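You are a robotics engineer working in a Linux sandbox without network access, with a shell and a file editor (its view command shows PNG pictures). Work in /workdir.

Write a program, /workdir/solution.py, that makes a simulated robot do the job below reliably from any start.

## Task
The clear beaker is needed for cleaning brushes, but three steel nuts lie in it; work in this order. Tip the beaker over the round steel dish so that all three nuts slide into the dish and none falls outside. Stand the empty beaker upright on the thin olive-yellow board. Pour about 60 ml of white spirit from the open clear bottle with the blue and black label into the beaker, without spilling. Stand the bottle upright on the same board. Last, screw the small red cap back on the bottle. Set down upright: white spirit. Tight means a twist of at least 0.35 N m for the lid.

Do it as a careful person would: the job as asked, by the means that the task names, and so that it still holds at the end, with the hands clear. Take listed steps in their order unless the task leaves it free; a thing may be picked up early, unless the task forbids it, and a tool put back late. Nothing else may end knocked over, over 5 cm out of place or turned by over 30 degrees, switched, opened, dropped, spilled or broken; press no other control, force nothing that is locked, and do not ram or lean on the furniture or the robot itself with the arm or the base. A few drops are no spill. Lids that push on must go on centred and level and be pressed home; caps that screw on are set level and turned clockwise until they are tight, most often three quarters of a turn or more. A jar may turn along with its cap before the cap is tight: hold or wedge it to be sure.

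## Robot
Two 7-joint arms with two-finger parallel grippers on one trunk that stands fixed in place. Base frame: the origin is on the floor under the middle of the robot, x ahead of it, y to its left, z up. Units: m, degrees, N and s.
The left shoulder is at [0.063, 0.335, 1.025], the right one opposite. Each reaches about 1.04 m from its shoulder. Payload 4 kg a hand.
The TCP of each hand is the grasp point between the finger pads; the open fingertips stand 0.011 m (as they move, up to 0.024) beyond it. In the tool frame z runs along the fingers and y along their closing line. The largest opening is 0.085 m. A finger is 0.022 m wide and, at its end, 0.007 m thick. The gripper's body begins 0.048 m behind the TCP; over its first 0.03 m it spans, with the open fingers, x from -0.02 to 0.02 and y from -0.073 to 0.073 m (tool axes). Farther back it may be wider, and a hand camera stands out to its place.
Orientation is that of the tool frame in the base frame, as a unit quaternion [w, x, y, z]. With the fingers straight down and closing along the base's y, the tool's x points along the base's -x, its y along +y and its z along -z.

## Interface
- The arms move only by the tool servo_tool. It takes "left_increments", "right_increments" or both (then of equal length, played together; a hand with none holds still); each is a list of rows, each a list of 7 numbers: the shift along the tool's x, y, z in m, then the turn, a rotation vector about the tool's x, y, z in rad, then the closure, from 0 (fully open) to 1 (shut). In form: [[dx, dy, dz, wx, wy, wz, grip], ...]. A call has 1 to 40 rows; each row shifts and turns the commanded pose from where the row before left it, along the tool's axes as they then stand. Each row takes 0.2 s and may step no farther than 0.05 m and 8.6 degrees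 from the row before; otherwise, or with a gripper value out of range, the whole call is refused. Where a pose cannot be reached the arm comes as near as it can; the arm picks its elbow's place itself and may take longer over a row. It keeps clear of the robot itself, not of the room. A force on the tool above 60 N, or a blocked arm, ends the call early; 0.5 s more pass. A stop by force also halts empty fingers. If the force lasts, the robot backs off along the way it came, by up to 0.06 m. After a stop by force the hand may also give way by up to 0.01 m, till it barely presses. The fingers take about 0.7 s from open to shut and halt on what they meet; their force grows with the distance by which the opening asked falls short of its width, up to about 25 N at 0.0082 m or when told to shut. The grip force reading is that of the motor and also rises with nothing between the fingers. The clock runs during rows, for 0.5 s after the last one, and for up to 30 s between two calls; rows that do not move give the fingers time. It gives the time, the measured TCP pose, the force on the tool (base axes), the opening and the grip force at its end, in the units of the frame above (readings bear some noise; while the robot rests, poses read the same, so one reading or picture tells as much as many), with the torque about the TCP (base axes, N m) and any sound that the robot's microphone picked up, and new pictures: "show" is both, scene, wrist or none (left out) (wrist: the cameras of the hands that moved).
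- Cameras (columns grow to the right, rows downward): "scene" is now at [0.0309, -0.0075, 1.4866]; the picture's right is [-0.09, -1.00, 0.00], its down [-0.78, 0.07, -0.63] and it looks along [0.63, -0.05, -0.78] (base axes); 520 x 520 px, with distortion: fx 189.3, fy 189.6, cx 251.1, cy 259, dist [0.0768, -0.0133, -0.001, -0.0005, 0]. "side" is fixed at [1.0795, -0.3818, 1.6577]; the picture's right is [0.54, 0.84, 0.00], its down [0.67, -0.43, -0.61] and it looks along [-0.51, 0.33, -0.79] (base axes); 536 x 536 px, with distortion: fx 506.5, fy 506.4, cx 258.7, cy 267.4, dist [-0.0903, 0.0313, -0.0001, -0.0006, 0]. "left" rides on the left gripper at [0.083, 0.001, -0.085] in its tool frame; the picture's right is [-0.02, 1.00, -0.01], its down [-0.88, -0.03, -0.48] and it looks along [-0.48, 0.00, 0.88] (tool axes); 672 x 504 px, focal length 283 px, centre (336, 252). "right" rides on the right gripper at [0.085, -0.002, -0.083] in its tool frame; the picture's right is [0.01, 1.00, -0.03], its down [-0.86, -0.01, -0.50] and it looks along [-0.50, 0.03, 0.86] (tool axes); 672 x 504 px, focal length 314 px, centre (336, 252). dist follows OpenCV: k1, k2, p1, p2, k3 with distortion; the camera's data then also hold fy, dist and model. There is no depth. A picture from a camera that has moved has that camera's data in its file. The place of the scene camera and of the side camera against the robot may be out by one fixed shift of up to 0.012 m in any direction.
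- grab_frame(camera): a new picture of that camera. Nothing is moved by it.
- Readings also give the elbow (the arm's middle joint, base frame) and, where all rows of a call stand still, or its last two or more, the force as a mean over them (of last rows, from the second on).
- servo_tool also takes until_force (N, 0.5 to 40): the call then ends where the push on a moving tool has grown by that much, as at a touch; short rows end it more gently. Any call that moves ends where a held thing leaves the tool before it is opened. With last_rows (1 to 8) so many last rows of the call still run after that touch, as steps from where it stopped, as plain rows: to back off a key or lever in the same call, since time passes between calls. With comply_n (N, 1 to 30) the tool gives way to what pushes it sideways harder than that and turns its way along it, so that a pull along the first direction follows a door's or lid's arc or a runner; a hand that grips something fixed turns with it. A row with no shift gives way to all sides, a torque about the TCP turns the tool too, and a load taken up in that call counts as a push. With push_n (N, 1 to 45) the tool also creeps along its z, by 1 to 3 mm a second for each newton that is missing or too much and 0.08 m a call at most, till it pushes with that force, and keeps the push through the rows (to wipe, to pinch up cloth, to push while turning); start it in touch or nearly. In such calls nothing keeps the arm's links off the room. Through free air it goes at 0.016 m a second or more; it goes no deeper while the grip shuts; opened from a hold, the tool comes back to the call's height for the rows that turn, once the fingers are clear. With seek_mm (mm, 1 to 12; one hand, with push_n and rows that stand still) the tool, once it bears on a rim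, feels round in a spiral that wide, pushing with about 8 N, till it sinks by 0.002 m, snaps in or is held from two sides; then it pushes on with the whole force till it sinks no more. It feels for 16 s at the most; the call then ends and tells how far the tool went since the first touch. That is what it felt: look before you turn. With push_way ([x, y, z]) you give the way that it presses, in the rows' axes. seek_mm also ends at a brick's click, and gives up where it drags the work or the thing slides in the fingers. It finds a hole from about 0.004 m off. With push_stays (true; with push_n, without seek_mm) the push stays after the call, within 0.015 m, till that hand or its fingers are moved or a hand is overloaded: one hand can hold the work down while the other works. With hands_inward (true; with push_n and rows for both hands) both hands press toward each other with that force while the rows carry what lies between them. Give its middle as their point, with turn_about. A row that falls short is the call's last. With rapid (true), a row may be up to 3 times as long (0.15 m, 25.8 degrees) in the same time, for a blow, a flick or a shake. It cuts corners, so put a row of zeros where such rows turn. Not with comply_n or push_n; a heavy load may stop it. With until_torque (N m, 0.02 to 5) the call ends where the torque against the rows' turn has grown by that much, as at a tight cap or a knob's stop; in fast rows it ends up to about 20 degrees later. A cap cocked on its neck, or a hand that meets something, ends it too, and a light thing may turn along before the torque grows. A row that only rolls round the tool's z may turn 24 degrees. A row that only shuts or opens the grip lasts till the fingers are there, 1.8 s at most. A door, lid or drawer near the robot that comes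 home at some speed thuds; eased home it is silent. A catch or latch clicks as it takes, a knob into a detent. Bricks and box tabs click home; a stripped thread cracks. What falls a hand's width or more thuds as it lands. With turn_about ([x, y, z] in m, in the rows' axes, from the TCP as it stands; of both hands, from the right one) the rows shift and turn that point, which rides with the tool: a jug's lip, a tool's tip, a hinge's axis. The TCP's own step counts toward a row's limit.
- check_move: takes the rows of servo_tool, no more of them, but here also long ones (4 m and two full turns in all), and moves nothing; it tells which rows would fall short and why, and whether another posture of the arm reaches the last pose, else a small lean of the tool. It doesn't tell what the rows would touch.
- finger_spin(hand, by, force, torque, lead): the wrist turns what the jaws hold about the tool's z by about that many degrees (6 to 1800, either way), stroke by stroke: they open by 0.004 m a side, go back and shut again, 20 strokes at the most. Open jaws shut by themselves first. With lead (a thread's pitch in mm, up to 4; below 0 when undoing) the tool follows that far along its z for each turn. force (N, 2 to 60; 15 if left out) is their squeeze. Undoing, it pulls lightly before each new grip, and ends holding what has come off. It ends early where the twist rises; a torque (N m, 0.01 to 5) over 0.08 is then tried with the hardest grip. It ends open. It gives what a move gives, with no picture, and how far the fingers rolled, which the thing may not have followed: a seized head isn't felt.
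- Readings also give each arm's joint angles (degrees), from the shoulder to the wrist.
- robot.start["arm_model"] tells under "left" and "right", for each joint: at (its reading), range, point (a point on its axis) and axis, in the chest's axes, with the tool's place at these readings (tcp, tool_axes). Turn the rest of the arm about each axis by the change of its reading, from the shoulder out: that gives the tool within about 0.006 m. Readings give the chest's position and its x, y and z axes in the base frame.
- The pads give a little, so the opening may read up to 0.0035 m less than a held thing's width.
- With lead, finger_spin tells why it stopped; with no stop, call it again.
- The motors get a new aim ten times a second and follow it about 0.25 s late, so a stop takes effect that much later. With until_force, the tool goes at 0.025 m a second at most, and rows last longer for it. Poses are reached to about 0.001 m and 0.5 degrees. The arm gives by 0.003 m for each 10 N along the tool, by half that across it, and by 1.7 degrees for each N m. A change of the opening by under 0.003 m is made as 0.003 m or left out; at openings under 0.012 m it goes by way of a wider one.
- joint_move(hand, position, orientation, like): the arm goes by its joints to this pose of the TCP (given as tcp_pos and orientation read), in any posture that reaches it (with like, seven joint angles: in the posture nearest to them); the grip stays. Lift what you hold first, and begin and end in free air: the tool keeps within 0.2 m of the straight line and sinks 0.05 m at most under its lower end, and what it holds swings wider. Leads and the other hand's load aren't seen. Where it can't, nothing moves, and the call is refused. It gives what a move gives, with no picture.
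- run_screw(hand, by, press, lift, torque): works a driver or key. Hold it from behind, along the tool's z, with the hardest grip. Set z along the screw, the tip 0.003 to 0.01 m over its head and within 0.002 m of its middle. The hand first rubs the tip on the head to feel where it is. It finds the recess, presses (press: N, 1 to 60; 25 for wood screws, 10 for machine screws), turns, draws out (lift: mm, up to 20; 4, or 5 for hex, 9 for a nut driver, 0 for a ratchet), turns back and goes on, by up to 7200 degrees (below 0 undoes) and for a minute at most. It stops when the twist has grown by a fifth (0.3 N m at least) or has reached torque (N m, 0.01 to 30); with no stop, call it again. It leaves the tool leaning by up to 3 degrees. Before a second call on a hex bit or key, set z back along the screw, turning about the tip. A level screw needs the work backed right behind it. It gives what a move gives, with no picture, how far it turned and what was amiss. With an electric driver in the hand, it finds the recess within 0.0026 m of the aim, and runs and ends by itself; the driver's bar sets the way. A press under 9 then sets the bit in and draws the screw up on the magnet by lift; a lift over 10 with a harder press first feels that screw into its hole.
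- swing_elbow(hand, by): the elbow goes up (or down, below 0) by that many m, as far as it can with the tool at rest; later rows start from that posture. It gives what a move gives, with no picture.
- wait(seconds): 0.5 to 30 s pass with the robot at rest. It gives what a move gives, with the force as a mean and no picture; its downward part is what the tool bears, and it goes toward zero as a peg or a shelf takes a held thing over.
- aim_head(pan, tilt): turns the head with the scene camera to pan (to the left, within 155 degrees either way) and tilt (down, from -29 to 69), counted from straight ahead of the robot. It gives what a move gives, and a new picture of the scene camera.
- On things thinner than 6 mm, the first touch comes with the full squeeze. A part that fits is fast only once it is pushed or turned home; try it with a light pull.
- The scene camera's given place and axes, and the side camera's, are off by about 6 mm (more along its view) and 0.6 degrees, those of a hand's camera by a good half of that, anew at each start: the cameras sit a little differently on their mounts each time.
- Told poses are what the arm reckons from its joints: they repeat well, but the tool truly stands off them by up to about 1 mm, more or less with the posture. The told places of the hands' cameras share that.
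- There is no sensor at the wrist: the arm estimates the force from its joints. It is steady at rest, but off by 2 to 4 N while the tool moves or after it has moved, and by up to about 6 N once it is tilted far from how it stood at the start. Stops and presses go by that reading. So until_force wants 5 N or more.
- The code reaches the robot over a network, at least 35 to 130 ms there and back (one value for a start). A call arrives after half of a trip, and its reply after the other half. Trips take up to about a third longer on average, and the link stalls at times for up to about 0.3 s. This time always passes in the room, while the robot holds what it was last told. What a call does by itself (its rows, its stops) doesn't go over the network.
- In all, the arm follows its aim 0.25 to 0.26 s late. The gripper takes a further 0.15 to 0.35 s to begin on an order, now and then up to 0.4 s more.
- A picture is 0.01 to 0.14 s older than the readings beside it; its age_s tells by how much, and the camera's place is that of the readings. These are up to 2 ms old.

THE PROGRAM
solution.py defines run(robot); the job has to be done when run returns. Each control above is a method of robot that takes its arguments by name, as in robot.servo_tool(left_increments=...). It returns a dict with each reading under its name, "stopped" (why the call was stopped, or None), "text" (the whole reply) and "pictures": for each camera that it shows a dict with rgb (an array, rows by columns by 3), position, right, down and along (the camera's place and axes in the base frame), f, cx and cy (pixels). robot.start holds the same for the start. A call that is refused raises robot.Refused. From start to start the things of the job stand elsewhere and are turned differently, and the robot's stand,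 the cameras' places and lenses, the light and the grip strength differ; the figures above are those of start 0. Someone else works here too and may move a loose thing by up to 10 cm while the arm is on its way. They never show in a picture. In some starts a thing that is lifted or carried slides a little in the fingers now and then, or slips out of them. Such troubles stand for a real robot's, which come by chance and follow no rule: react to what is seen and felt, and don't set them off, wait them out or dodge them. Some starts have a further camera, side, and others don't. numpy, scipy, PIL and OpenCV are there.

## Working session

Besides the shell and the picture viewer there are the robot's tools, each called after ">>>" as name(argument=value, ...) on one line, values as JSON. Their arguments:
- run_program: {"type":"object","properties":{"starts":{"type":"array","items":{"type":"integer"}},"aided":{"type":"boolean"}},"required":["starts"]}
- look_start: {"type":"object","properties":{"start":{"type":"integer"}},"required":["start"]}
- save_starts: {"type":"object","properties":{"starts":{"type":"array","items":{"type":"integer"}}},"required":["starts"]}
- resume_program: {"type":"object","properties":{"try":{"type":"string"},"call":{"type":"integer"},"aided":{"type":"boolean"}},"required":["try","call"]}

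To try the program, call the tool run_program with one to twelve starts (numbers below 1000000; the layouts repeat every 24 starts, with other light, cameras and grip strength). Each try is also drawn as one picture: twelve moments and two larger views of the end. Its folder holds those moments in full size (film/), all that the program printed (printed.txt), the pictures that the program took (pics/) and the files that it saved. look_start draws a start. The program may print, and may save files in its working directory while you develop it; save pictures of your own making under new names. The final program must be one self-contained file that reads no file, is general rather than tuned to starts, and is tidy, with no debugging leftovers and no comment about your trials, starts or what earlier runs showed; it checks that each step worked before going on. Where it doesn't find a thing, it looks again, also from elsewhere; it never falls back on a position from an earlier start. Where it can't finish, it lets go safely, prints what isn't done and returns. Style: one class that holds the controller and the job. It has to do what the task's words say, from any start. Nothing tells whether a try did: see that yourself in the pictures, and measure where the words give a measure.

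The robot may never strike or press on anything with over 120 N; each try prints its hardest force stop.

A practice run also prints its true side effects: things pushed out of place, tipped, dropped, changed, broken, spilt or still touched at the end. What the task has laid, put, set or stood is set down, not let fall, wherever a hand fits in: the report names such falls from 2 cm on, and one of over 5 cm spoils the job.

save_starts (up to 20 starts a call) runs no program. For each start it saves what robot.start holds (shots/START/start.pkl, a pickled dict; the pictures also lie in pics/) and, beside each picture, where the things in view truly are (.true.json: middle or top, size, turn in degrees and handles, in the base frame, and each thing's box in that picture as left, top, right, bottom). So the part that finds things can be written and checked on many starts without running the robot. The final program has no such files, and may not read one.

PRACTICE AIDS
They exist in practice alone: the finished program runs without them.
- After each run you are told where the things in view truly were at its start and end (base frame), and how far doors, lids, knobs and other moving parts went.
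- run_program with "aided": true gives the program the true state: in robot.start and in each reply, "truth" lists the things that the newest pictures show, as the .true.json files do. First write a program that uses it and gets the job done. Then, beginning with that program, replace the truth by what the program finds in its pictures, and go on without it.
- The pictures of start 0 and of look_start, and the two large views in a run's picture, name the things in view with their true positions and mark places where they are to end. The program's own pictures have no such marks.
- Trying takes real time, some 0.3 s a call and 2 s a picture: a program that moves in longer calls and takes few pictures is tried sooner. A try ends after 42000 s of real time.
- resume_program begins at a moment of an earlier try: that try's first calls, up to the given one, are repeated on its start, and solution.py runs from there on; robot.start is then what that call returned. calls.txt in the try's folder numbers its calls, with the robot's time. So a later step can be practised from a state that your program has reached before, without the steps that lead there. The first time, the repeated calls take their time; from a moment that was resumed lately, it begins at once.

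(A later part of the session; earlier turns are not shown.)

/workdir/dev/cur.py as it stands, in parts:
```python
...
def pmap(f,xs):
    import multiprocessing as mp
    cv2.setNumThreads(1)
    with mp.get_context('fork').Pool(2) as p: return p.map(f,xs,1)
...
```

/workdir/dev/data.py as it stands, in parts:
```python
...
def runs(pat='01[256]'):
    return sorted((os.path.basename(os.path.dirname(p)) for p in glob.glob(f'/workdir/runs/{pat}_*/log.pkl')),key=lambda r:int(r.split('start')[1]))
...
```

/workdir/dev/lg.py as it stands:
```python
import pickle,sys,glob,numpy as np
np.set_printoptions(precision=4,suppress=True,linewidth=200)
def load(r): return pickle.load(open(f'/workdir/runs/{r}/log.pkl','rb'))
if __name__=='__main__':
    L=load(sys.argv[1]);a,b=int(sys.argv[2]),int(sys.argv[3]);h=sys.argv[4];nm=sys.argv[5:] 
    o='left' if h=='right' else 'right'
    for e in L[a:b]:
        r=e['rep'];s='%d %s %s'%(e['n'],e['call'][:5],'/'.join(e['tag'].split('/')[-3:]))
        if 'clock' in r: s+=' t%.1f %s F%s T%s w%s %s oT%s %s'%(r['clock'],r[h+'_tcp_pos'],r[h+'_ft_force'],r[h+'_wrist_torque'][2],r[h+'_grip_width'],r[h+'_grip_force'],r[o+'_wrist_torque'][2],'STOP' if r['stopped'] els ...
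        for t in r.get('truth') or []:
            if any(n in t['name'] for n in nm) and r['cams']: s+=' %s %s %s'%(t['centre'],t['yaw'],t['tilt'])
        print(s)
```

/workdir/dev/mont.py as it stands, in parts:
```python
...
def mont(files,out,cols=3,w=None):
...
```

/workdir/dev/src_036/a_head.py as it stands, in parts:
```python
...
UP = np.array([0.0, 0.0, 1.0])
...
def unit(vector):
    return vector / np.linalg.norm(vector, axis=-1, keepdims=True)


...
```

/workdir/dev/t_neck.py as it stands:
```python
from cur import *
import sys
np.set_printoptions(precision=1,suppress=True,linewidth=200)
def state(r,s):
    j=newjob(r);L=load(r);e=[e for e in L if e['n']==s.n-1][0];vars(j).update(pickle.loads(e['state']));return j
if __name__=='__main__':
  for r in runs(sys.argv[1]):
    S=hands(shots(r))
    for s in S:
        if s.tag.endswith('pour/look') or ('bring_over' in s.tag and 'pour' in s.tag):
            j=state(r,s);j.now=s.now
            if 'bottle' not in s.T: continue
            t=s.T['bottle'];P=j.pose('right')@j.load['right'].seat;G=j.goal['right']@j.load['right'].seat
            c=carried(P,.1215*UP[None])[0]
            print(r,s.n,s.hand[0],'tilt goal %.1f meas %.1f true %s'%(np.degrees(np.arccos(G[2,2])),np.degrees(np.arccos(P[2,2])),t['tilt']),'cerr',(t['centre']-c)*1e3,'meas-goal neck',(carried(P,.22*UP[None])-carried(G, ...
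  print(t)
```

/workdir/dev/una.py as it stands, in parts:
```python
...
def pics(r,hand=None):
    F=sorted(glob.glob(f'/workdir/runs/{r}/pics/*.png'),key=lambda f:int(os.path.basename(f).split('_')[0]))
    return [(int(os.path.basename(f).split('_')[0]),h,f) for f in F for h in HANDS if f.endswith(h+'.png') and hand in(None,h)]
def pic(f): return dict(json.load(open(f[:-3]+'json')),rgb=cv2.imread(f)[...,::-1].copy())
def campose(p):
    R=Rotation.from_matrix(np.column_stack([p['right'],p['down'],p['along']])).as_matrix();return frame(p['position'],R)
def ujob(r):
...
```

```bash
cd /workdir && ls runs | tail -14 && ls runs/036_start300 && ls runs/036_start300/film && cat dev/wrap.py dev/dry.py dev/build.sh dev/ed.py dev/una.py
```

```text
035_start202
035_start204
036_start300
036_start301
036_start302
036_start303
036_start304
036_start305
036_start306
036_start307
036_start308
036_start309
036_start310
036_start311
calls.txt
film
film.png
pics
printed.txt
solution.py
00_0s.png
01_28s.png
02_67s.png
03_85s.png
04_111s.png
05_133s.png
06_152s.png
07_182s.png
08_214s.png
09_257s.png
10_302s.png
11_344s.png


# ======== practice wrapper
import pickle, time, traceback, inspect
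np.set_printoptions(precision=4, suppress=True, linewidth=170)
NAMES = {'beaker': 'lab beaker', 'dish': 'steel parts dish', 'bottle': 'white spirit bottle', 'cap': 'lid', 'board': 'painted hardboard offcut'}
class Spy:
    def __init__(s, r):
        s.job = None; s.r = r; s.start = r.start; s.Refused = r.Refused; s.log = []; s.T = {}; s.n = 0; s.clock = 0; s.fresh = {}
        s.note('start', {}, r.start)
    def note(s, name, kw, rep):
        tag = '/'.join(f.function for f in inspect.stack(0)[2:12][::-1] if f.function not in ('run', 'call', '<module>', '<listcomp>', 'main', '_run_module_as_main', '_run_code'))
        d = {k: v for k, v in rep.items() if k not in ('pictures', 'text')}
        d['cams'] = {c: {k: v for k, v in p.items() if k != 'rgb'} for c, p in (rep.get('pictures') or {}).items()}
        s.log.append(dict(n=s.n, call=name, kw=kw, tag=tag, rep=d))
        s.clock = rep.get('clock', s.clock)
        if rep.get('pictures'):
            for t in rep.get('truth') or []:
                s.T[t['name']] = t; s.fresh[t['name']] = s.n
            s.nuts = [t['centre'] for t in rep.get('truth') or [] if 'nut' in t['name']]
        if rep.get('heard'): print('  HEARD', s.n, tag, rep['heard'])
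        if rep.get('stopped') and 'as much as was asked' not in rep['stopped'] and 'it sank' not in rep['stopped'] and 'squeeze' not in tag: print('  STOP', s.n, tag[-40:], s.clock, rep['stopped'][11:100])
        for k in rep:
            if 'out of reach' in k: print('  REACH', s.n, tag, k[:60], str(rep[k])[:60])
    def __getattr__(s, name):
        def call(**kw):
            if s.job: s.log[-1]['state'] = pickle.dumps({k: v for k, v in vars(s.job).items() if k not in ('robot', 'now', 'first_views')})
            s.n += 1
            try: rep = getattr(s.r, name)(**kw)
            except s.Refused as e:
                print('  REFUSED', s.n, name, str(e)[:150]); raise
            s.note(name, kw, rep); return rep
        return call
def tfoot(t): return np.array([*t['centre'][:2], t['foot_top_z'][0]])
class Watch(Job):
    DRY = False
    def truth(s, name):
        return s.robot.T[NAMES[name]] if s.robot.fresh.get(NAMES[name]) == s.robot.n else None
    def track(s, name, views):
        Job.track(s, name, views); t = s.truth(name)
        if t and (np.linalg.norm(s.at[name] - tfoot(t)) > .007 or t['tilt'] > 2): print('  OFF', name, s.robot.n, ((s.at[name] - tfoot(t)) * 1e3).round(), t['tilt'])
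    def check_load(s, hand):
        d = Job.check_load(s, hand); L = s.load[hand]; t = s.truth(L.name); e = np.zeros(3)
        if t: e = np.array(t['centre']) - carried(s.pose(hand) @ L.seat, HEIGHT[L.name] / 2 * UP[None])[0]
        if d > .004 or np.linalg.norm(e) > .007: print('  SLID', L.name, s.robot.n, round(d * 1e3), 'err', (e * 1e3).round())
        return d
    def pivot(s, view):
        d = Job.pivot(s, view)
        if d: print(' pivot', s.robot.n, round(d, 1))
        return d
    def gauge(s, view):
        g = Job.gauge(s, view); P = s.pose('right') @ s.load['right'].seat
        s.robot.log[-1]['gauge'] = (s.now['clock'], np.degrees(np.arccos(P[2, 2])), *g); return g
    def meter(s, pose_at):
        return s.DRY or Job.meter(s, pose_at)
    def servo(s, hand, poses, **o):
        if 'seek_mm' in o: print(' seek', s.robot.n)
        return Job.servo(s, hand, poses, **o)
KIND = Watch
def main(job): job.run()
def run(robot):
    spy = Spy(robot); t0 = time.time()
    try:
        job = spy.job = KIND(spy); main(job)

    except Exception: traceback.print_exc(limit=-3)
    finally:
        pickle.dump(spy.log, open('log.pkl', 'wb')); print('calls', spy.n, 'clock', spy.clock, 'real', round(time.time() - t0))
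Watch.DRY = True
#!/bin/sh
# usage: build.sh [extra files appended]
cd /workdir && cat src/*.py "$@" > solution.py && python3 -c "import solution"
def sub(p,*pairs):
    p='/workdir/'+(p if '/' in p else 'src/'+p);s=open(p).read()
    for a,b in pairs:
        assert s.count(a)==1,(p,a,s.count(a))
        s=s.replace(a,b)
    open(p,'w').write(s)
def method(p,name,text):
    import re
    p='/workdir/src/'+p;s=open(p).read()
    m=re.search(r'^    def %s\(.*?(?=^    def |^    @|^    # ---|^def |\Z)'%name,s,re.S|re.M)
    tail=m.group(0)[len(m.group(0).rstrip()):]
    open(p,'w').write(s[:m.start()]+(text.strip('\n')+tail if text else '')+s[m.end():])
"""views of an unaided run, rebuilt from its pictures' json files"""
from cur import *
import json
def pics(r,hand=None):
    F=sorted(glob.glob(f'/workdir/runs/{r}/pics/*.png'),key=lambda f:int(os.path.basename(f).split('_')[0]))
    return [(int(os.path.basename(f).split('_')[0]),h,f) for f in F for h in HANDS if f.endswith(h+'.png') and hand in(None,h)]
def pic(f): return dict(json.load(open(f[:-3]+'json')),rgb=cv2.imread(f)[...,::-1].copy())
def campose(p):
    R=Rotation.from_matrix(np.column_stack([p['right'],p['down'],p['along']])).as_matrix();return frame(p['position'],R)
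def ujob(r):
    st=pickle.load(open('/workdir/shots/%s/start.pkl'%r.split('start')[1],'rb'));j=Job(NS(start=st))
    M={v.hand:v.mount for v in j.first_views}
    def view(n):
        _,h,f=[x for x in pics(r) if x[0]==n][0];p=pic(f);v=j.view(h,p);v.mount=M[h];v.tool=campose(p)@np.linalg.inv(M[h]);return v
    V=j.first_views+[view(n) for n,_,_ in pics(r)[2:8]]
    j.calibrate(V);j.find_back(V)
    for name in('board',*RADIUS): j.find(name,V)
    return j,view
```

```bash
cd /workdir && cat dev/t_pv2.py dev/t_pv3.py dev/t_pv4.py dev/t_pv5.py; cat dev/x_drop.py dev/x_piv2.py dev/mont.py
```

```text
from una import *
np.set_printoptions(precision=2,suppress=True,linewidth=200)
def fit(j,view,tool,seat,name):
    def poses(o): return tool@frame(np.outer(o[:,1],[0,1,0]),turn([0,1,0],o[:,0]))@seat@frame(np.outer(o[:,2],UP))
    def score(o,c): return j.likeness([view],name,poses(o),.002*c+.0003)[0]-20*np.abs(o[:,2])
    o,s=search(score,[26,.012,0],[2,.004,.004]);return o[0],s,poses(o[None])[0]
def both(j,v,tool,seat,txt):
    j.outline['collar']=[('pink','on',ring(.0154,.2212))];j.outline['all']=j.outline['bottle']+j.outline['collar']
    F=[fit(j,v,tool,seat,n) for n in('bottle','collar','all')]
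    return txt,np.array([f[:2] for f in F]).ravel(),j.project(v,carried(tool@seat,.2212*UP))[0].round(),draw(j,v,[('all',F[2][2],(0,255,0))],txt)
def one(r):
    L=load(r);ST={e['n']:e.get('state') for e in L};j=newjob(r)
    for s in hands(shots(r)):
        if s.hand=='left' and s.tag.endswith('stand_bottle/put_on_board/look'):
            vars(j).update(pickle.loads(ST[s.n-1]));v=vw(j,s)
            return both(j,v,j.pose('right'),j.load['right'].seat,r[9:])
if __name__=='__main__':
    R=[x for x in pmap(one,runs('02[67]')+runs('03[15]')) if x]
    j,view=ujob('036_start309');n0=[n for n,_,_ in pics('036_start309','right')][4:9];print(n0,[view(n).tool[2,3]-j.bench for n in n0])
    seat=np.linalg.inv(view(n0[2]).tool)@frame([.821,-.359,j.bench+.046])
    R.append(both(j,view(207),view(206).tool,seat,'309'))
    for x in R: print(*x[:3])
    mont([x[3] for x in R[-8:]]+[cv2.imread(f) for n,_,f in pics('036_start309','right') if n in n0[1:]],'/tmp/a.png',4,480)
from una import *
np.set_printoptions(precision=2,suppress=True,linewidth=200)
def outl(j):
    j.outline['on']=j.outline['bottle']+[('pink','on',ring(.0154,.2212))]
    j.outline['edge']=j.outline['bottle']+[('red','above',ring(.017,.2185))]
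    j.outline['pedge']=j.outline['bottle']+[('pink','above',ring(.017,.2185))]
NM=('bottle','on','edge','pedge')
def fit(j,view,seat,width):
    outl(j);tool=view.tool@np.diag([1,(width+.0025)/.076,1,1]);out=[]
    axes=np.array([seat[:3,2],np.cross([0,1,0],seat[:3,2])])
    for name in NM:
        def score(o,c): return j.likeness([view],name,tool@shifted(seat,o@axes),.0015*c+.0003)[0]*np.exp(-np.sum((o/[.08,.02])**2,axis=1))
        o,s=search(score,[.051,.009],[.003,.003]);s0=search(score,[0,0],[.0007,.0007])[1];out+=[o[0]*1e3*(s>1.25*s0),s]
    return np.array(out)
def one(r):
    L=load(r);ST={e['n']:e.get('state') for e in L};j=newjob(r);out=[];S=hands(shots(r))
    for s in S:
        if s.hand=='right' and s.tag.endswith('check_load/look') and 'bottle' in s.T:
            vars(j).update(pickle.loads(ST[s.n-1]));l=j.load['right']
            if l.name=='bottle': out.append(fit(j,vw(j,s),l.seat,s.now['right_grip_width']))
    if not out: return
    outl(j);V=survey(j,S);t=foot([s.T['bottle'] for s in S if 'bottle' in s.T][0]);F=[]
    for name in NM:
        p,sc=j.locate(V,name,frame([*t[:2],j.bench]),(.012,.012));F+=[np.linalg.norm(p-t)*1e3,np.sort(sc)[-2]]
    return np.array(out),F
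if __name__=='__main__':
    R=[x for x in pmap(one,runs('02[67]')+runs('03[15]')) if x];a=np.vstack([x[0] for x in R]);f=np.array([x[1] for x in R])
    print('hand min',a.min(0),'max',a.max(0),'n>10',(abs(a[:,::2])>10).sum(0));print('find min',f.min(0),'max',f.max(0))
    j,view=ujob('036_start302');seat=np.linalg.inv(view(86).tool)@frame([.764,-.285,j.bench+.046])
    for n in(86,89): print(n,fit(j,view(n),seat,.067))
    V=[view(n) for n in(109,111,114,116,118,120)]
    for name in NM: print(name,j.locate(V,name,frame([.854,-.249,j.bench]),(.012,.012)))
from t_pv3 import *
import t_pv2
def one(r):
    L=load(r);ST={e['n']:e.get('state') for e in L};j=newjob(r);S=hands(shots(r));F=[]
    s=[s for s in S if s.hand=='left' and s.tag.endswith('stand_bottle/put_on_board/look')]
    if not s: return
    s=s[0];vars(j).update(pickle.loads(ST[s.n-1]));outl(j);V=survey(j,S)[:8];t=foot([s.T['bottle'] for s in S if 'bottle' in s.T][0]);v=vw(j,s)
    for name in('bottle','on','pedge'):
        p,sc=j.locate(V,name,frame([*t[:2],j.bench]),(.012,.012));F+=[np.linalg.norm(p-t)*1e3,np.sort(sc)[-2],*t_pv2.fit(j,v,j.pose('right'),j.load['right'].seat,name)[:2]]
    return F
if __name__=='__main__':
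    f=np.array([x for x in pmap(one,runs('02[67]')+runs('03[15]')) if x]);print(len(f));print(np.percentile(f,[0,10,50,100],axis=0).reshape(4,3,4).transpose(1,0,2))
from t_pv3 import *
import collections
def one(r):
    L=load(r);ST={e['n']:e.get('state') for e in L};j=newjob(r);S=hands(shots(r));out=[];prev=None
    for s in S:
        kind=[k for k in('pour/take/approach/look','stand_bottle/put_on_board/look','cap_bottle/approach/look','step_back/look') if s.tag.endswith(k)]
        if not kind or 'bottle' not in s.T or ('put_on' in s.tag and s.hand=='left'): continue
        vars(j).update(pickle.loads(ST[s.n-1]));outl(j);v=vw(j,s);V=[v]
        if prev and prev[0]==kind[0] and s.n-prev[2]<=2: V=[prev[1],v]
        prev=kind[0],v,s.n;row=[];P=frame(j.at['bottle'])
        for name in('bottle','pedge'):
            p,sc=j.locate(V,name,P,(.008,.008));q,(t,)=j.locate(V[-1:],name,P,(.11,.11));e=(p-foot(s.T['bottle']))*1e3
            row+=[np.hypot(*e[:2]),e[2],sc[-1],sc[-1]/t if np.linalg.norm(q-p)>.01 else 1]
        out.append((kind[0][:12]+str(len(V)),row))
    return out
if __name__=='__main__':
    D=collections.defaultdict(list)
    for k,row in sum(pmap(one,runs('02[67]')+runs('03[15]')),[]): D[k].append(row)
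    for k,a in D.items(): print(k,len(a),'min',np.min(a,0),'med',np.median(a,0)[[0,1,4,5]],'max',np.max(a,0)[[0,1,4,5]])
class Drop(Watch):
    DRY = True
    done = ()
    def guide(s, hand, way, step=0.02):
        name = s.load[hand].name; s.done += (name,)
        if name != 'cap' and s.done.count(name) == 3:
            print('DROP', name, s.robot.n); o = s.opening[hand]; s.jaws(hand, JAW_SPAN); s.jaws(hand, o)
        Job.guide(s, hand, way, step)
KIND = Drop
class Piv(Watch):
    done = 0
    def meter(s, pose_at):
        s._pa = [pose_at]; Piv.pa = staticmethod(pose_at); del s._pa
        return Job.meter(s, pose_at)
    def contents(s):
        inside = any(f.function == 'meter' for f in inspect.stack(0)[:4])
        if inside and (s.done == 0 and s.tilt > 70 or s.done == 1 and getattr(s, 'last', 0) > 15):
            sign = 1 if (int(abs(s.robot.start['left_tcp_pos'][1]) * 1e4) + s.done) % 2 else -1
            size = (11, 6)[s.done]; s.done += 1; L = s.load['right']
            L.seat = turned(L.seat, np.zeros(3), [0, 1, 0], -sign * size); print(' made', s.robot.n, sign * size, round(s.tilt, 1))
            way = [s.goal['right'], Piv.pa(s.tilt)]
            s.servo('right', between(way, [0, 1], np.array([.3, .7, 1, 1])))
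        out = Watch.contents(s); s.last = out[0]; return out
KIND = Piv
import sys,cv2,numpy as np
def mont(files,out,cols=3,w=None):
    ims=[cv2.imread(f) if isinstance(f,str) else f for f in files]
    ims=[i for i in ims if i is not None]
    if w: ims=[cv2.resize(i,(w,int(i.shape[0]*w/i.shape[1])),interpolation=cv2.INTER_AREA if w<i.shape[1] else cv2.INTER_CUBIC) for i in ims]
    H=max(i.shape[0] for i in ims);W=max(i.shape[1] for i in ims)
    rows=(len(ims)+cols-1)//cols
    M=np.zeros((rows*H,cols*W,3),np.uint8)
    for k,i in enumerate(ims):
        M[k//cols*H:k//cols*H+i.shape[0],k%cols*W:k%cols*W+i.shape[1]]=i
    cv2.imwrite(out,M)
if __name__=='__main__':
    mont(sys.argv[4:],sys.argv[1],int(sys.argv[2]),int(sys.argv[3]) or None)
```

```bash
cd /workdir && python3 -c "
import cv2
print(cv2.imread('runs/036_start300/film.png').shape, cv2.imread('runs/036_start300/film/11_344s.png').shape)
"; ls runs/036_start300/pics | tail -8; cat runs/036_start300/printed.txt; cat dev/cur.py
```

```text
(1000, 1280, 3) (400, 640, 3)
262_right.json
262_right.png
264_right.json
264_right.png
299_left.json
299_left.png
300_right.json
300_right.png
The beaker holds about 56 ml.
The job is done.
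import glob
exec(compile(''.join(open(f).read() for f in sorted(glob.glob('/workdir/src/*.py'))),'/workdir/solution.py','exec'))
from data import *
import time
def newjob(r):
    d=load(r)[0]['rep'];d['pictures']={h:dict(d['cams'][h],rgb=np.zeros((2,2,3))) for h in HANDS};return Job(NS(start=d))
def hands(S): return [s for s in S if s.hand in HANDS]
def pmap(f,xs):
    import multiprocessing as mp
    cv2.setNumThreads(1)
    with mp.get_context('fork').Pool(2) as p: return p.map(f,xs,1)
def vw(j,s):
    j.now=s.now;return j.view(s.hand,s.pic)
def caljob(r):
    j=newjob(r);vars(j).update(pickle.load(open('/tmp/cal.pkl','rb'))[r]);return j
def survey(j,S): return [vw(j,s) for s in S if s.n==0 or 'survey' in s.tag]
def truebench(S): return [foot(s.T['board'])[2] for s in S if 'board' in s.T][0]
def draw(j,v,items,txt=''):
    im=np.uint8(np.clip(v.rgb/j.white[v.hand]*140,0,255))[...,::-1].copy()
    for n,P,col in items:
        for *_,c in j.outline[n]:
            for p in j.project(v,carried(P,c))[::2]:
                if abs(p).max()<2000: cv2.circle(im,np.int32(p*16),22,col,-1,cv2.LINE_AA,4)
    cv2.putText(im,txt,(5,495),0,.7,(0,255,255),2);return im
def pick(r,tag,hand,k=0):
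    r=[x for x in runs() if x.endswith('start%d'%r)][-1] if isinstance(r,int) else r
    S=hands(shots(r));s=[s for s in S if tag in s.tag and s.hand[0]==hand][k];j=caljob(r);return j,s,vw(j,s)
from mont import mont
```

View /workdir/runs/036_start300/film.png

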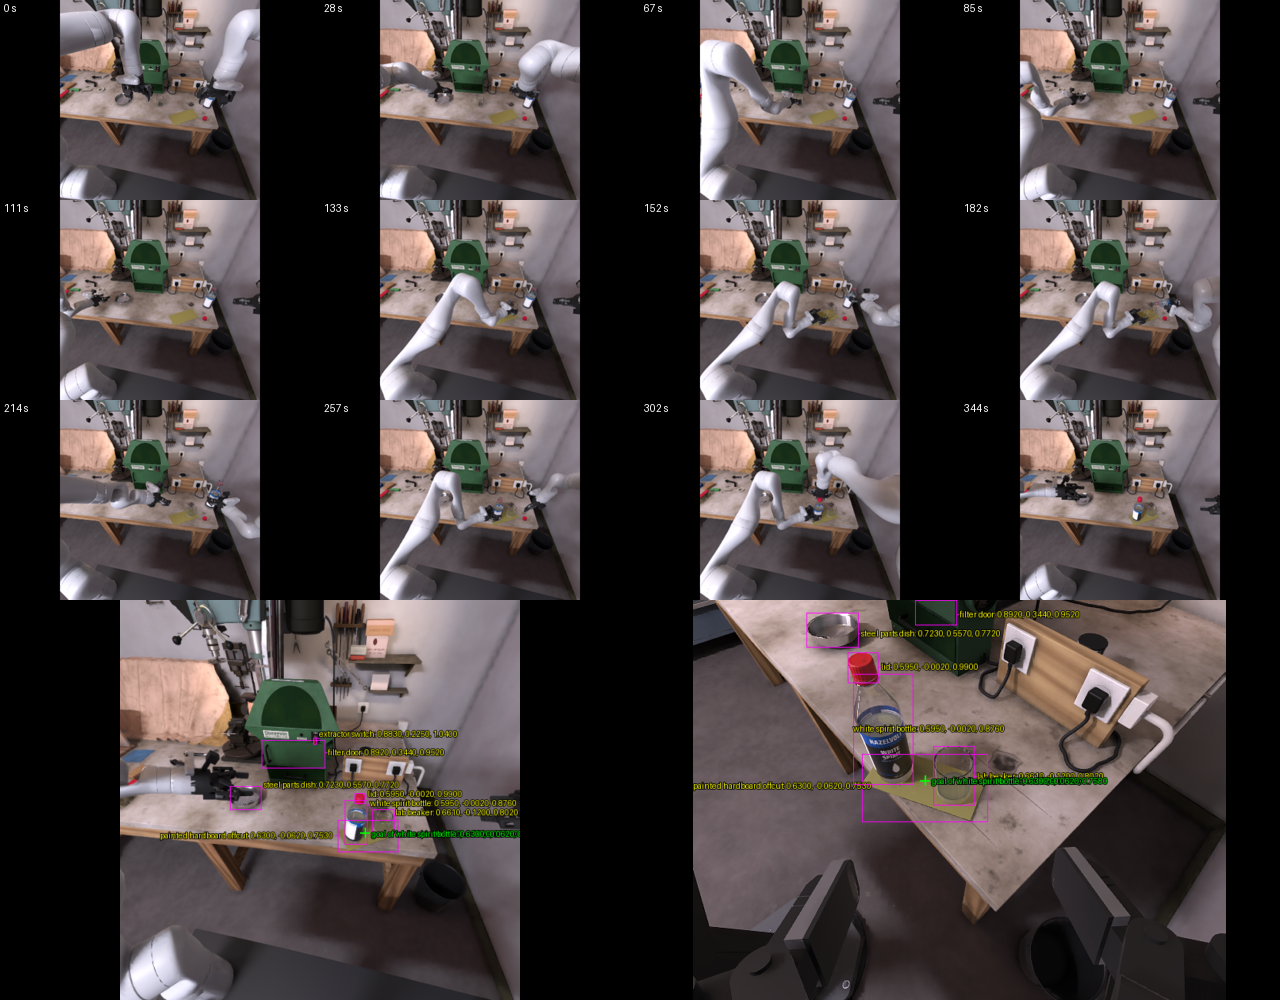

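```bash
cd /workdir/dev && cat > verify.py <<'EOF'
"""verify.py RUN: crops of the dish after tipping (/tmp/dish.png) and of the beaker at rest after the pour (/tmp/lev.png)"""
from una import *
import sys
def one(r):
    j,view=ujob(r);P=pics(r);best=[]
    L=[(n,pic(f)) for n,h,f in P if h=='left']
    def px(p,x):
        c=campose(p);l=(x-c[:3,3])@c[:3,:3];return np.array([p['cx'],p['cy']])+p['f']*l[:2]/max(l[2],1e-3),l[2]
    calls=open(f'/workdir/runs/{r}/calls.txt').read()
    d=j.at['dish']
    # left pictures that look steeply down = tipped beaker; dish crops come after these
    tipped=[n for n,p in L if abs(p['right'][2])>.4]
    after=[(n,p) for n,p in L if tipped and n>tipped[-1]]
    cand=[]
    for n,p in after+[(n,pic(f)) for n,h,f in P[-1:]]:
        q,z=px(p,d+.01*UP);s=.09*p['f']/max(z,.01)
        el=unit(np.array(p['position'])-d)[2]
        if z>.05 and s*.5<q[0]<672-s*.5 and s*.4<q[1]<504-s*.4: cand.append((n,p,q,s,el))
    def crop(p,q,s,txt,size=300,asp=1):
        im=cv2.getRectSubPix(p['rgb'][...,::-1].copy(),(int(2*s),int(2*s*asp)),tuple(map(float,q)));im=cv2.resize(im,(size,int(size*asp)),interpolation=cv2.INTER_CUBIC)
        im=np.uint8(np.clip(im*(130/np.median(im)),0,255));cv2.putText(im,txt,(3,16),0,.55,(0,255,255),2);return im
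    D=[crop(p,q,s,f'{r[9:]} #{n}') for n,p,q,s,el in (cand[:1]+cand[-1:] if cand else [])]
    return D
if __name__=='__main__':
    R=sorted(os.path.basename(x) for pat in sys.argv[1:] for x in glob.glob(f'/workdir/runs/{pat}*'))
    out=pmap(one,R);mont(sum(out,[]),'/tmp/dish.png',6)
EOF
time python3 verify.py 036; cat t_gv.py
```

```text
from t_neck import *
def pours(r):
    L=load(r);G={e['n']:e['gauge'] for e in L if 'gauge' in e};S=[s for s in hands(shots(r)) if s.n in G]
    j=state(r,S[0]);g0=G[S[0].n]
    for s in S: s.g=G[s.n]
    k=max(1,[i for i,s in enumerate(S) if s.g[3]-g0[3]>.02 or s.g[2]>0 or i==len(S)-1][0]-1)
    return j,S,k
def cropb(j,s,w=200,top=.125):
    v=vw(j,s);f=j.at['beaker'];p=j.project(v,np.vstack([f+ring(.04,-.005),f+ring(.04,top)]));a,b=np.int32(np.maximum(p.min(0),0)),np.int32(p.max(0))
    im=np.uint8(np.clip(v.rgb/j.white[v.hand]*170,0,255))[a[1]:b[1],a[0]:b[0],::-1]
    im=cv2.resize(im,(w,int(w*(top+.03)/.085)),interpolation=cv2.INTER_CUBIC);cv2.putText(im,'%s:%d %.0f %.0f'%(s.run.split('t')[-1],s.n,s.g[1],s.g[2]),(2,14),0,.5,(0,255,255),1);return im
if __name__=='__main__':
  A=[]
  for r in sys.argv[1:]:
    j,S,k=pours(r);ss=S[k+1:k+9];ss+=[S[-1]]*(8-len(ss))
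    A+=[cropb(j,s,240) for s in ss]
  mont(A,'/tmp/a.png',8,240)
real	1m54.026s
user	3m36.504s
sys	0m1.207s
```

View /tmp/dish.png

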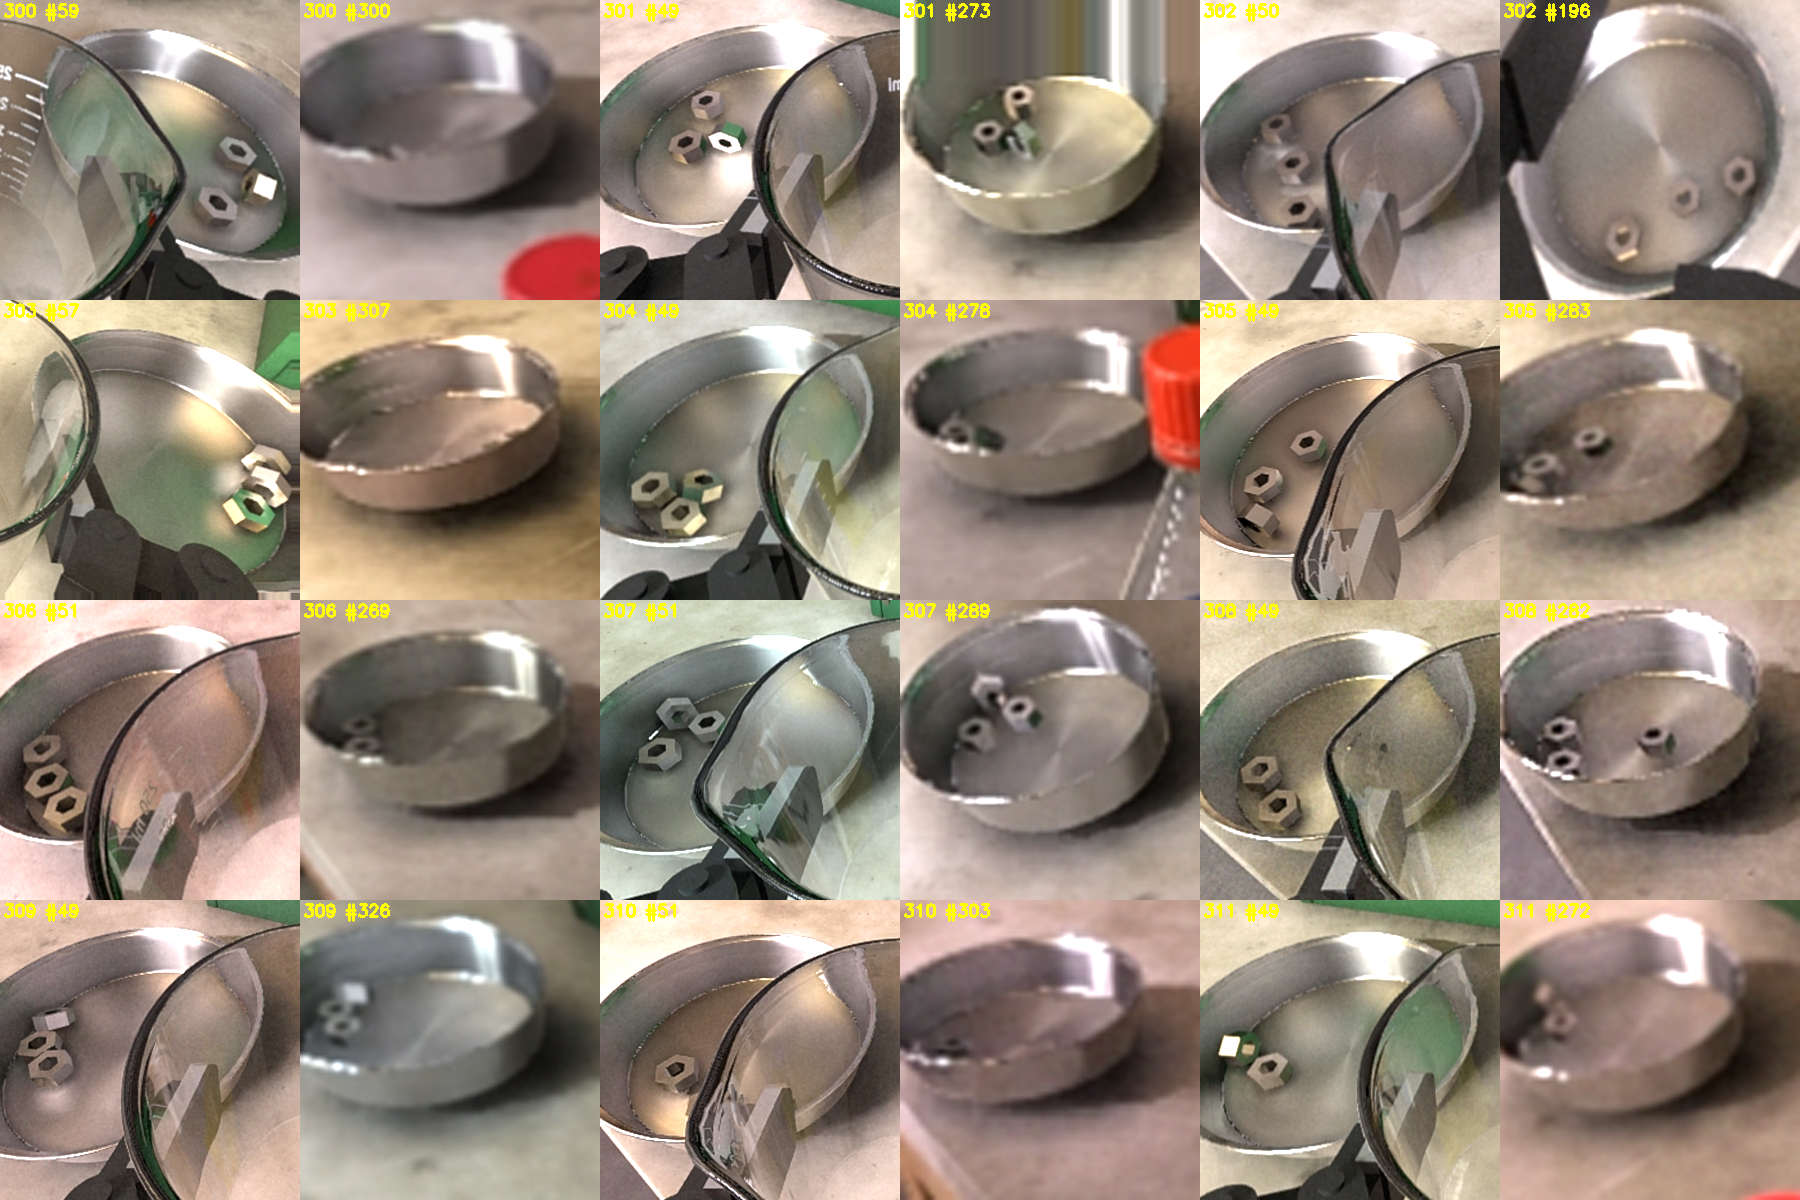

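```bash
cd /workdir/dev && cat > /tmp/v2.py <<'EOF'
import sys;sys.path.insert(0,'/workdir/dev')
from una import *
def one(r):
    j,view=ujob(r);d=j.at['dish'];out=[];last=None
    for n,h,f in pics(r):
        if n<45: continue
        p=pic(f);c=campose(p);l=(d+.01*UP-c[:3,3])@c[:3,:3]
        if l[2]<.03: continue
        q=np.array([p['cx'],p['cy']])+p['f']*l[:2]/l[2];s=.1*p['f']/l[2]
        if not(0<q[0]<672 and 0<q[1]<504): continue
        if last is not None and np.linalg.norm(c[:3,3]-last)<.01: continue
        last=c[:3,3]
        im=cv2.resize(cv2.getRectSubPix(p['rgb'][...,::-1].copy(),(int(2*s),int(2*s)),tuple(map(float,q))),(300,300),interpolation=cv2.INTER_CUBIC)
        im=np.uint8(np.clip(im*(130/np.median(im)),0,255));cv2.putText(im,f'{r[9:]} #{n}',(3,16),0,.55,(0,255,255),2);out.append(im)
    return out[:5]
mont(sum(pmap(one,['036_start310','036_start311']),[]),'/tmp/a.png',5)
EOF
python3 /tmp/v2.py
```

```text
(no output)
```

View /tmp/a.png

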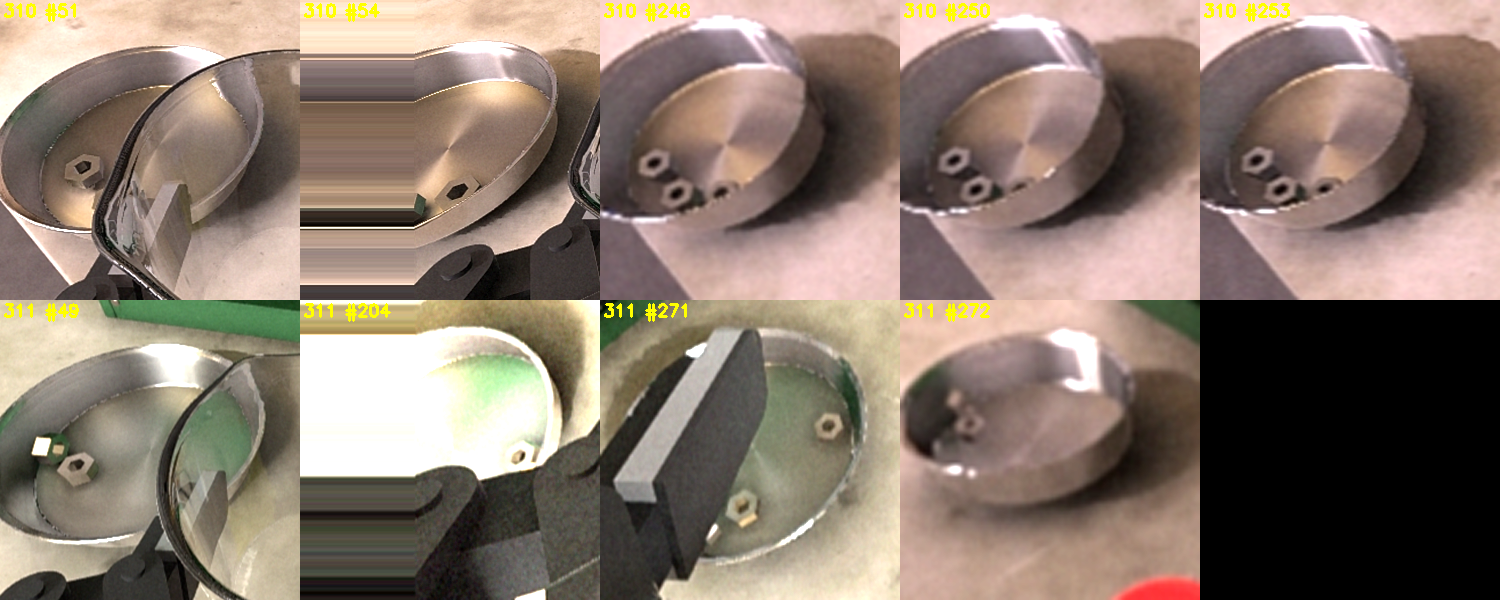

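```bash
cd /workdir/dev && cat > /tmp/gf.py <<'EOF'
import sys;sys.path.insert(0,'/workdir/dev')
from cur import *
import collections
D=collections.defaultdict(list)
for r in runs('02[67]')+runs('03[15]'):
    L=load(r)
    for a,e in zip(L,L[1:]):
        if e['tag'].endswith('check_load/look'):
            h=e['kw']['camera'];st=pickle.loads(a['state']);l=st['load'][h]
            D[l.name].append((e['rep'][h+'_grip_force'],r,e['n']))
for k,v in D.items(): v.sort();print(k,len(v),v[:5],v[-1])
EOF
python3 /tmp/gf.py; cat data.py | head -50
```

```text
import sys,glob,os,pickle,cv2,numpy as np
from types import SimpleNamespace as NS
from lg import load
NAMES={'beaker':'lab beaker','dish':'steel parts dish','bottle':'white spirit bottle','cap':'lid','board':'painted hardboard offcut'}
def runs(pat='01[256]'):
    return sorted((os.path.basename(os.path.dirname(p)) for p in glob.glob(f'/workdir/runs/{pat}_*/log.pkl')),key=lambda r:int(r.split('start')[1]))
class Shot(NS):
    @property
    def pic(s): return dict(s.cam,rgb=cv2.imread(s.file)[...,::-1].copy())
def shots(r):
    L=load(r);out=[];F={c:sorted(glob.glob(f'/workdir/runs/{r}/pics/*_{c}.png'),key=lambda f:int(os.path.basename(f).split('_')[0])) for c in('left','right','scene','side')};now=None
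    for e in L:
        if 'clock' in e['rep']: now=e['rep']
        for c,cam in e['rep']['cams'].items():
            if not F[c]: continue
            T={k:t for t in e['rep'].get('truth') or [] for k,v in NAMES.items() if t['name']==v}
            out.append(Shot(run=r,n=e['n'],tag=e['tag'].replace('_run_module_as_main/','').replace('_run_code/',''),hand=c,cam=cam,file=F[c].pop(0),T=T,now=now,state=e.get('state')))
    return out
def foot(t): return np.array([*t['centre'][:2],t['foot_top_z'][0]])
if __name__=='__main__':
    from mont import mont
    S=[s for s in shots(sys.argv[1]) if s.hand in('left','right')]
    S=[s for s in S if s.n in eval(sys.argv[2])]
    A=[]
    for s in S:
        im=cv2.imread(s.file);cv2.putText(im,'%d %s %s'%(s.n,s.hand[0],s.tag[-40:]),(5,20),0,.7,(0,255,0),2);A.append(im)
    mont(A,'/tmp/a.png',int(sys.argv[3]),int(sys.argv[4]))Traceback (most recent call last):
  File "/tmp/gf.py", line 10, in <module>
    D[l.name].append((e['rep'][h+'_grip_force'],r,e['n']))
                      ~~~~~~~~^^^^^^^^^^^^^^^^^
KeyError: 'left_grip_force'
```

```bash
cd /workdir/dev && sed -i "s/e\['rep'\]\[h+'_grip_force'\]/a['rep'].get(h+'_grip_force',99)/" /tmp/gf.py && python3 /tmp/gf.py; sed -n 80,100p ../runs/036_start302/calls.txt | cut -c1-220
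```

```text
beaker 418 [(20.7, '035_start202', 43), (21.2, '035_start202', 40), (21.3, '035_start202', 45), (21.5, '035_start202', 28), (21.5, '035_start202', 33)] (45.4, '026_start108', 47)
bottle 279 [(9.8, '035_start200', 166), (9.8, '035_start202', 190), (10.3, '031_start219', 230), (10.4, '035_start200', 76), (10.4, '035_start204', 189)] (17.8, '027_start115', 77)
cap 74 [(21.4, '035_start202', 223), (22.5, '035_start202', 219), (23.2, '026_start106', 207), (23.3, '026_start106', 203), (26.4, '035_start201', 229)] (44.8, '026_start108', 225)
80 152.1 s servo_tool
81 154.4 s servo_tool
82 155.4 s servo_tool
83 156.3 s servo_tool
84 159.5 s servo_tool
85 162.3 s servo_tool
86 166.7 s joint_move
87 172.3 s joint_move
88 178.8 s joint_move
89 178.9 s grab_frame
90 180.2 s joint_move
91 180.2 s grab_frame
92 189.5 s joint_move
93 189.6 s grab_frame
94 194.6 s joint_move
95 194.7 s grab_frame
96 195.9 s joint_move
97 196.0 s grab_frame
98 198.4 s joint_move
99 198.4 s grab_frame
100 204.8 s joint_move
```

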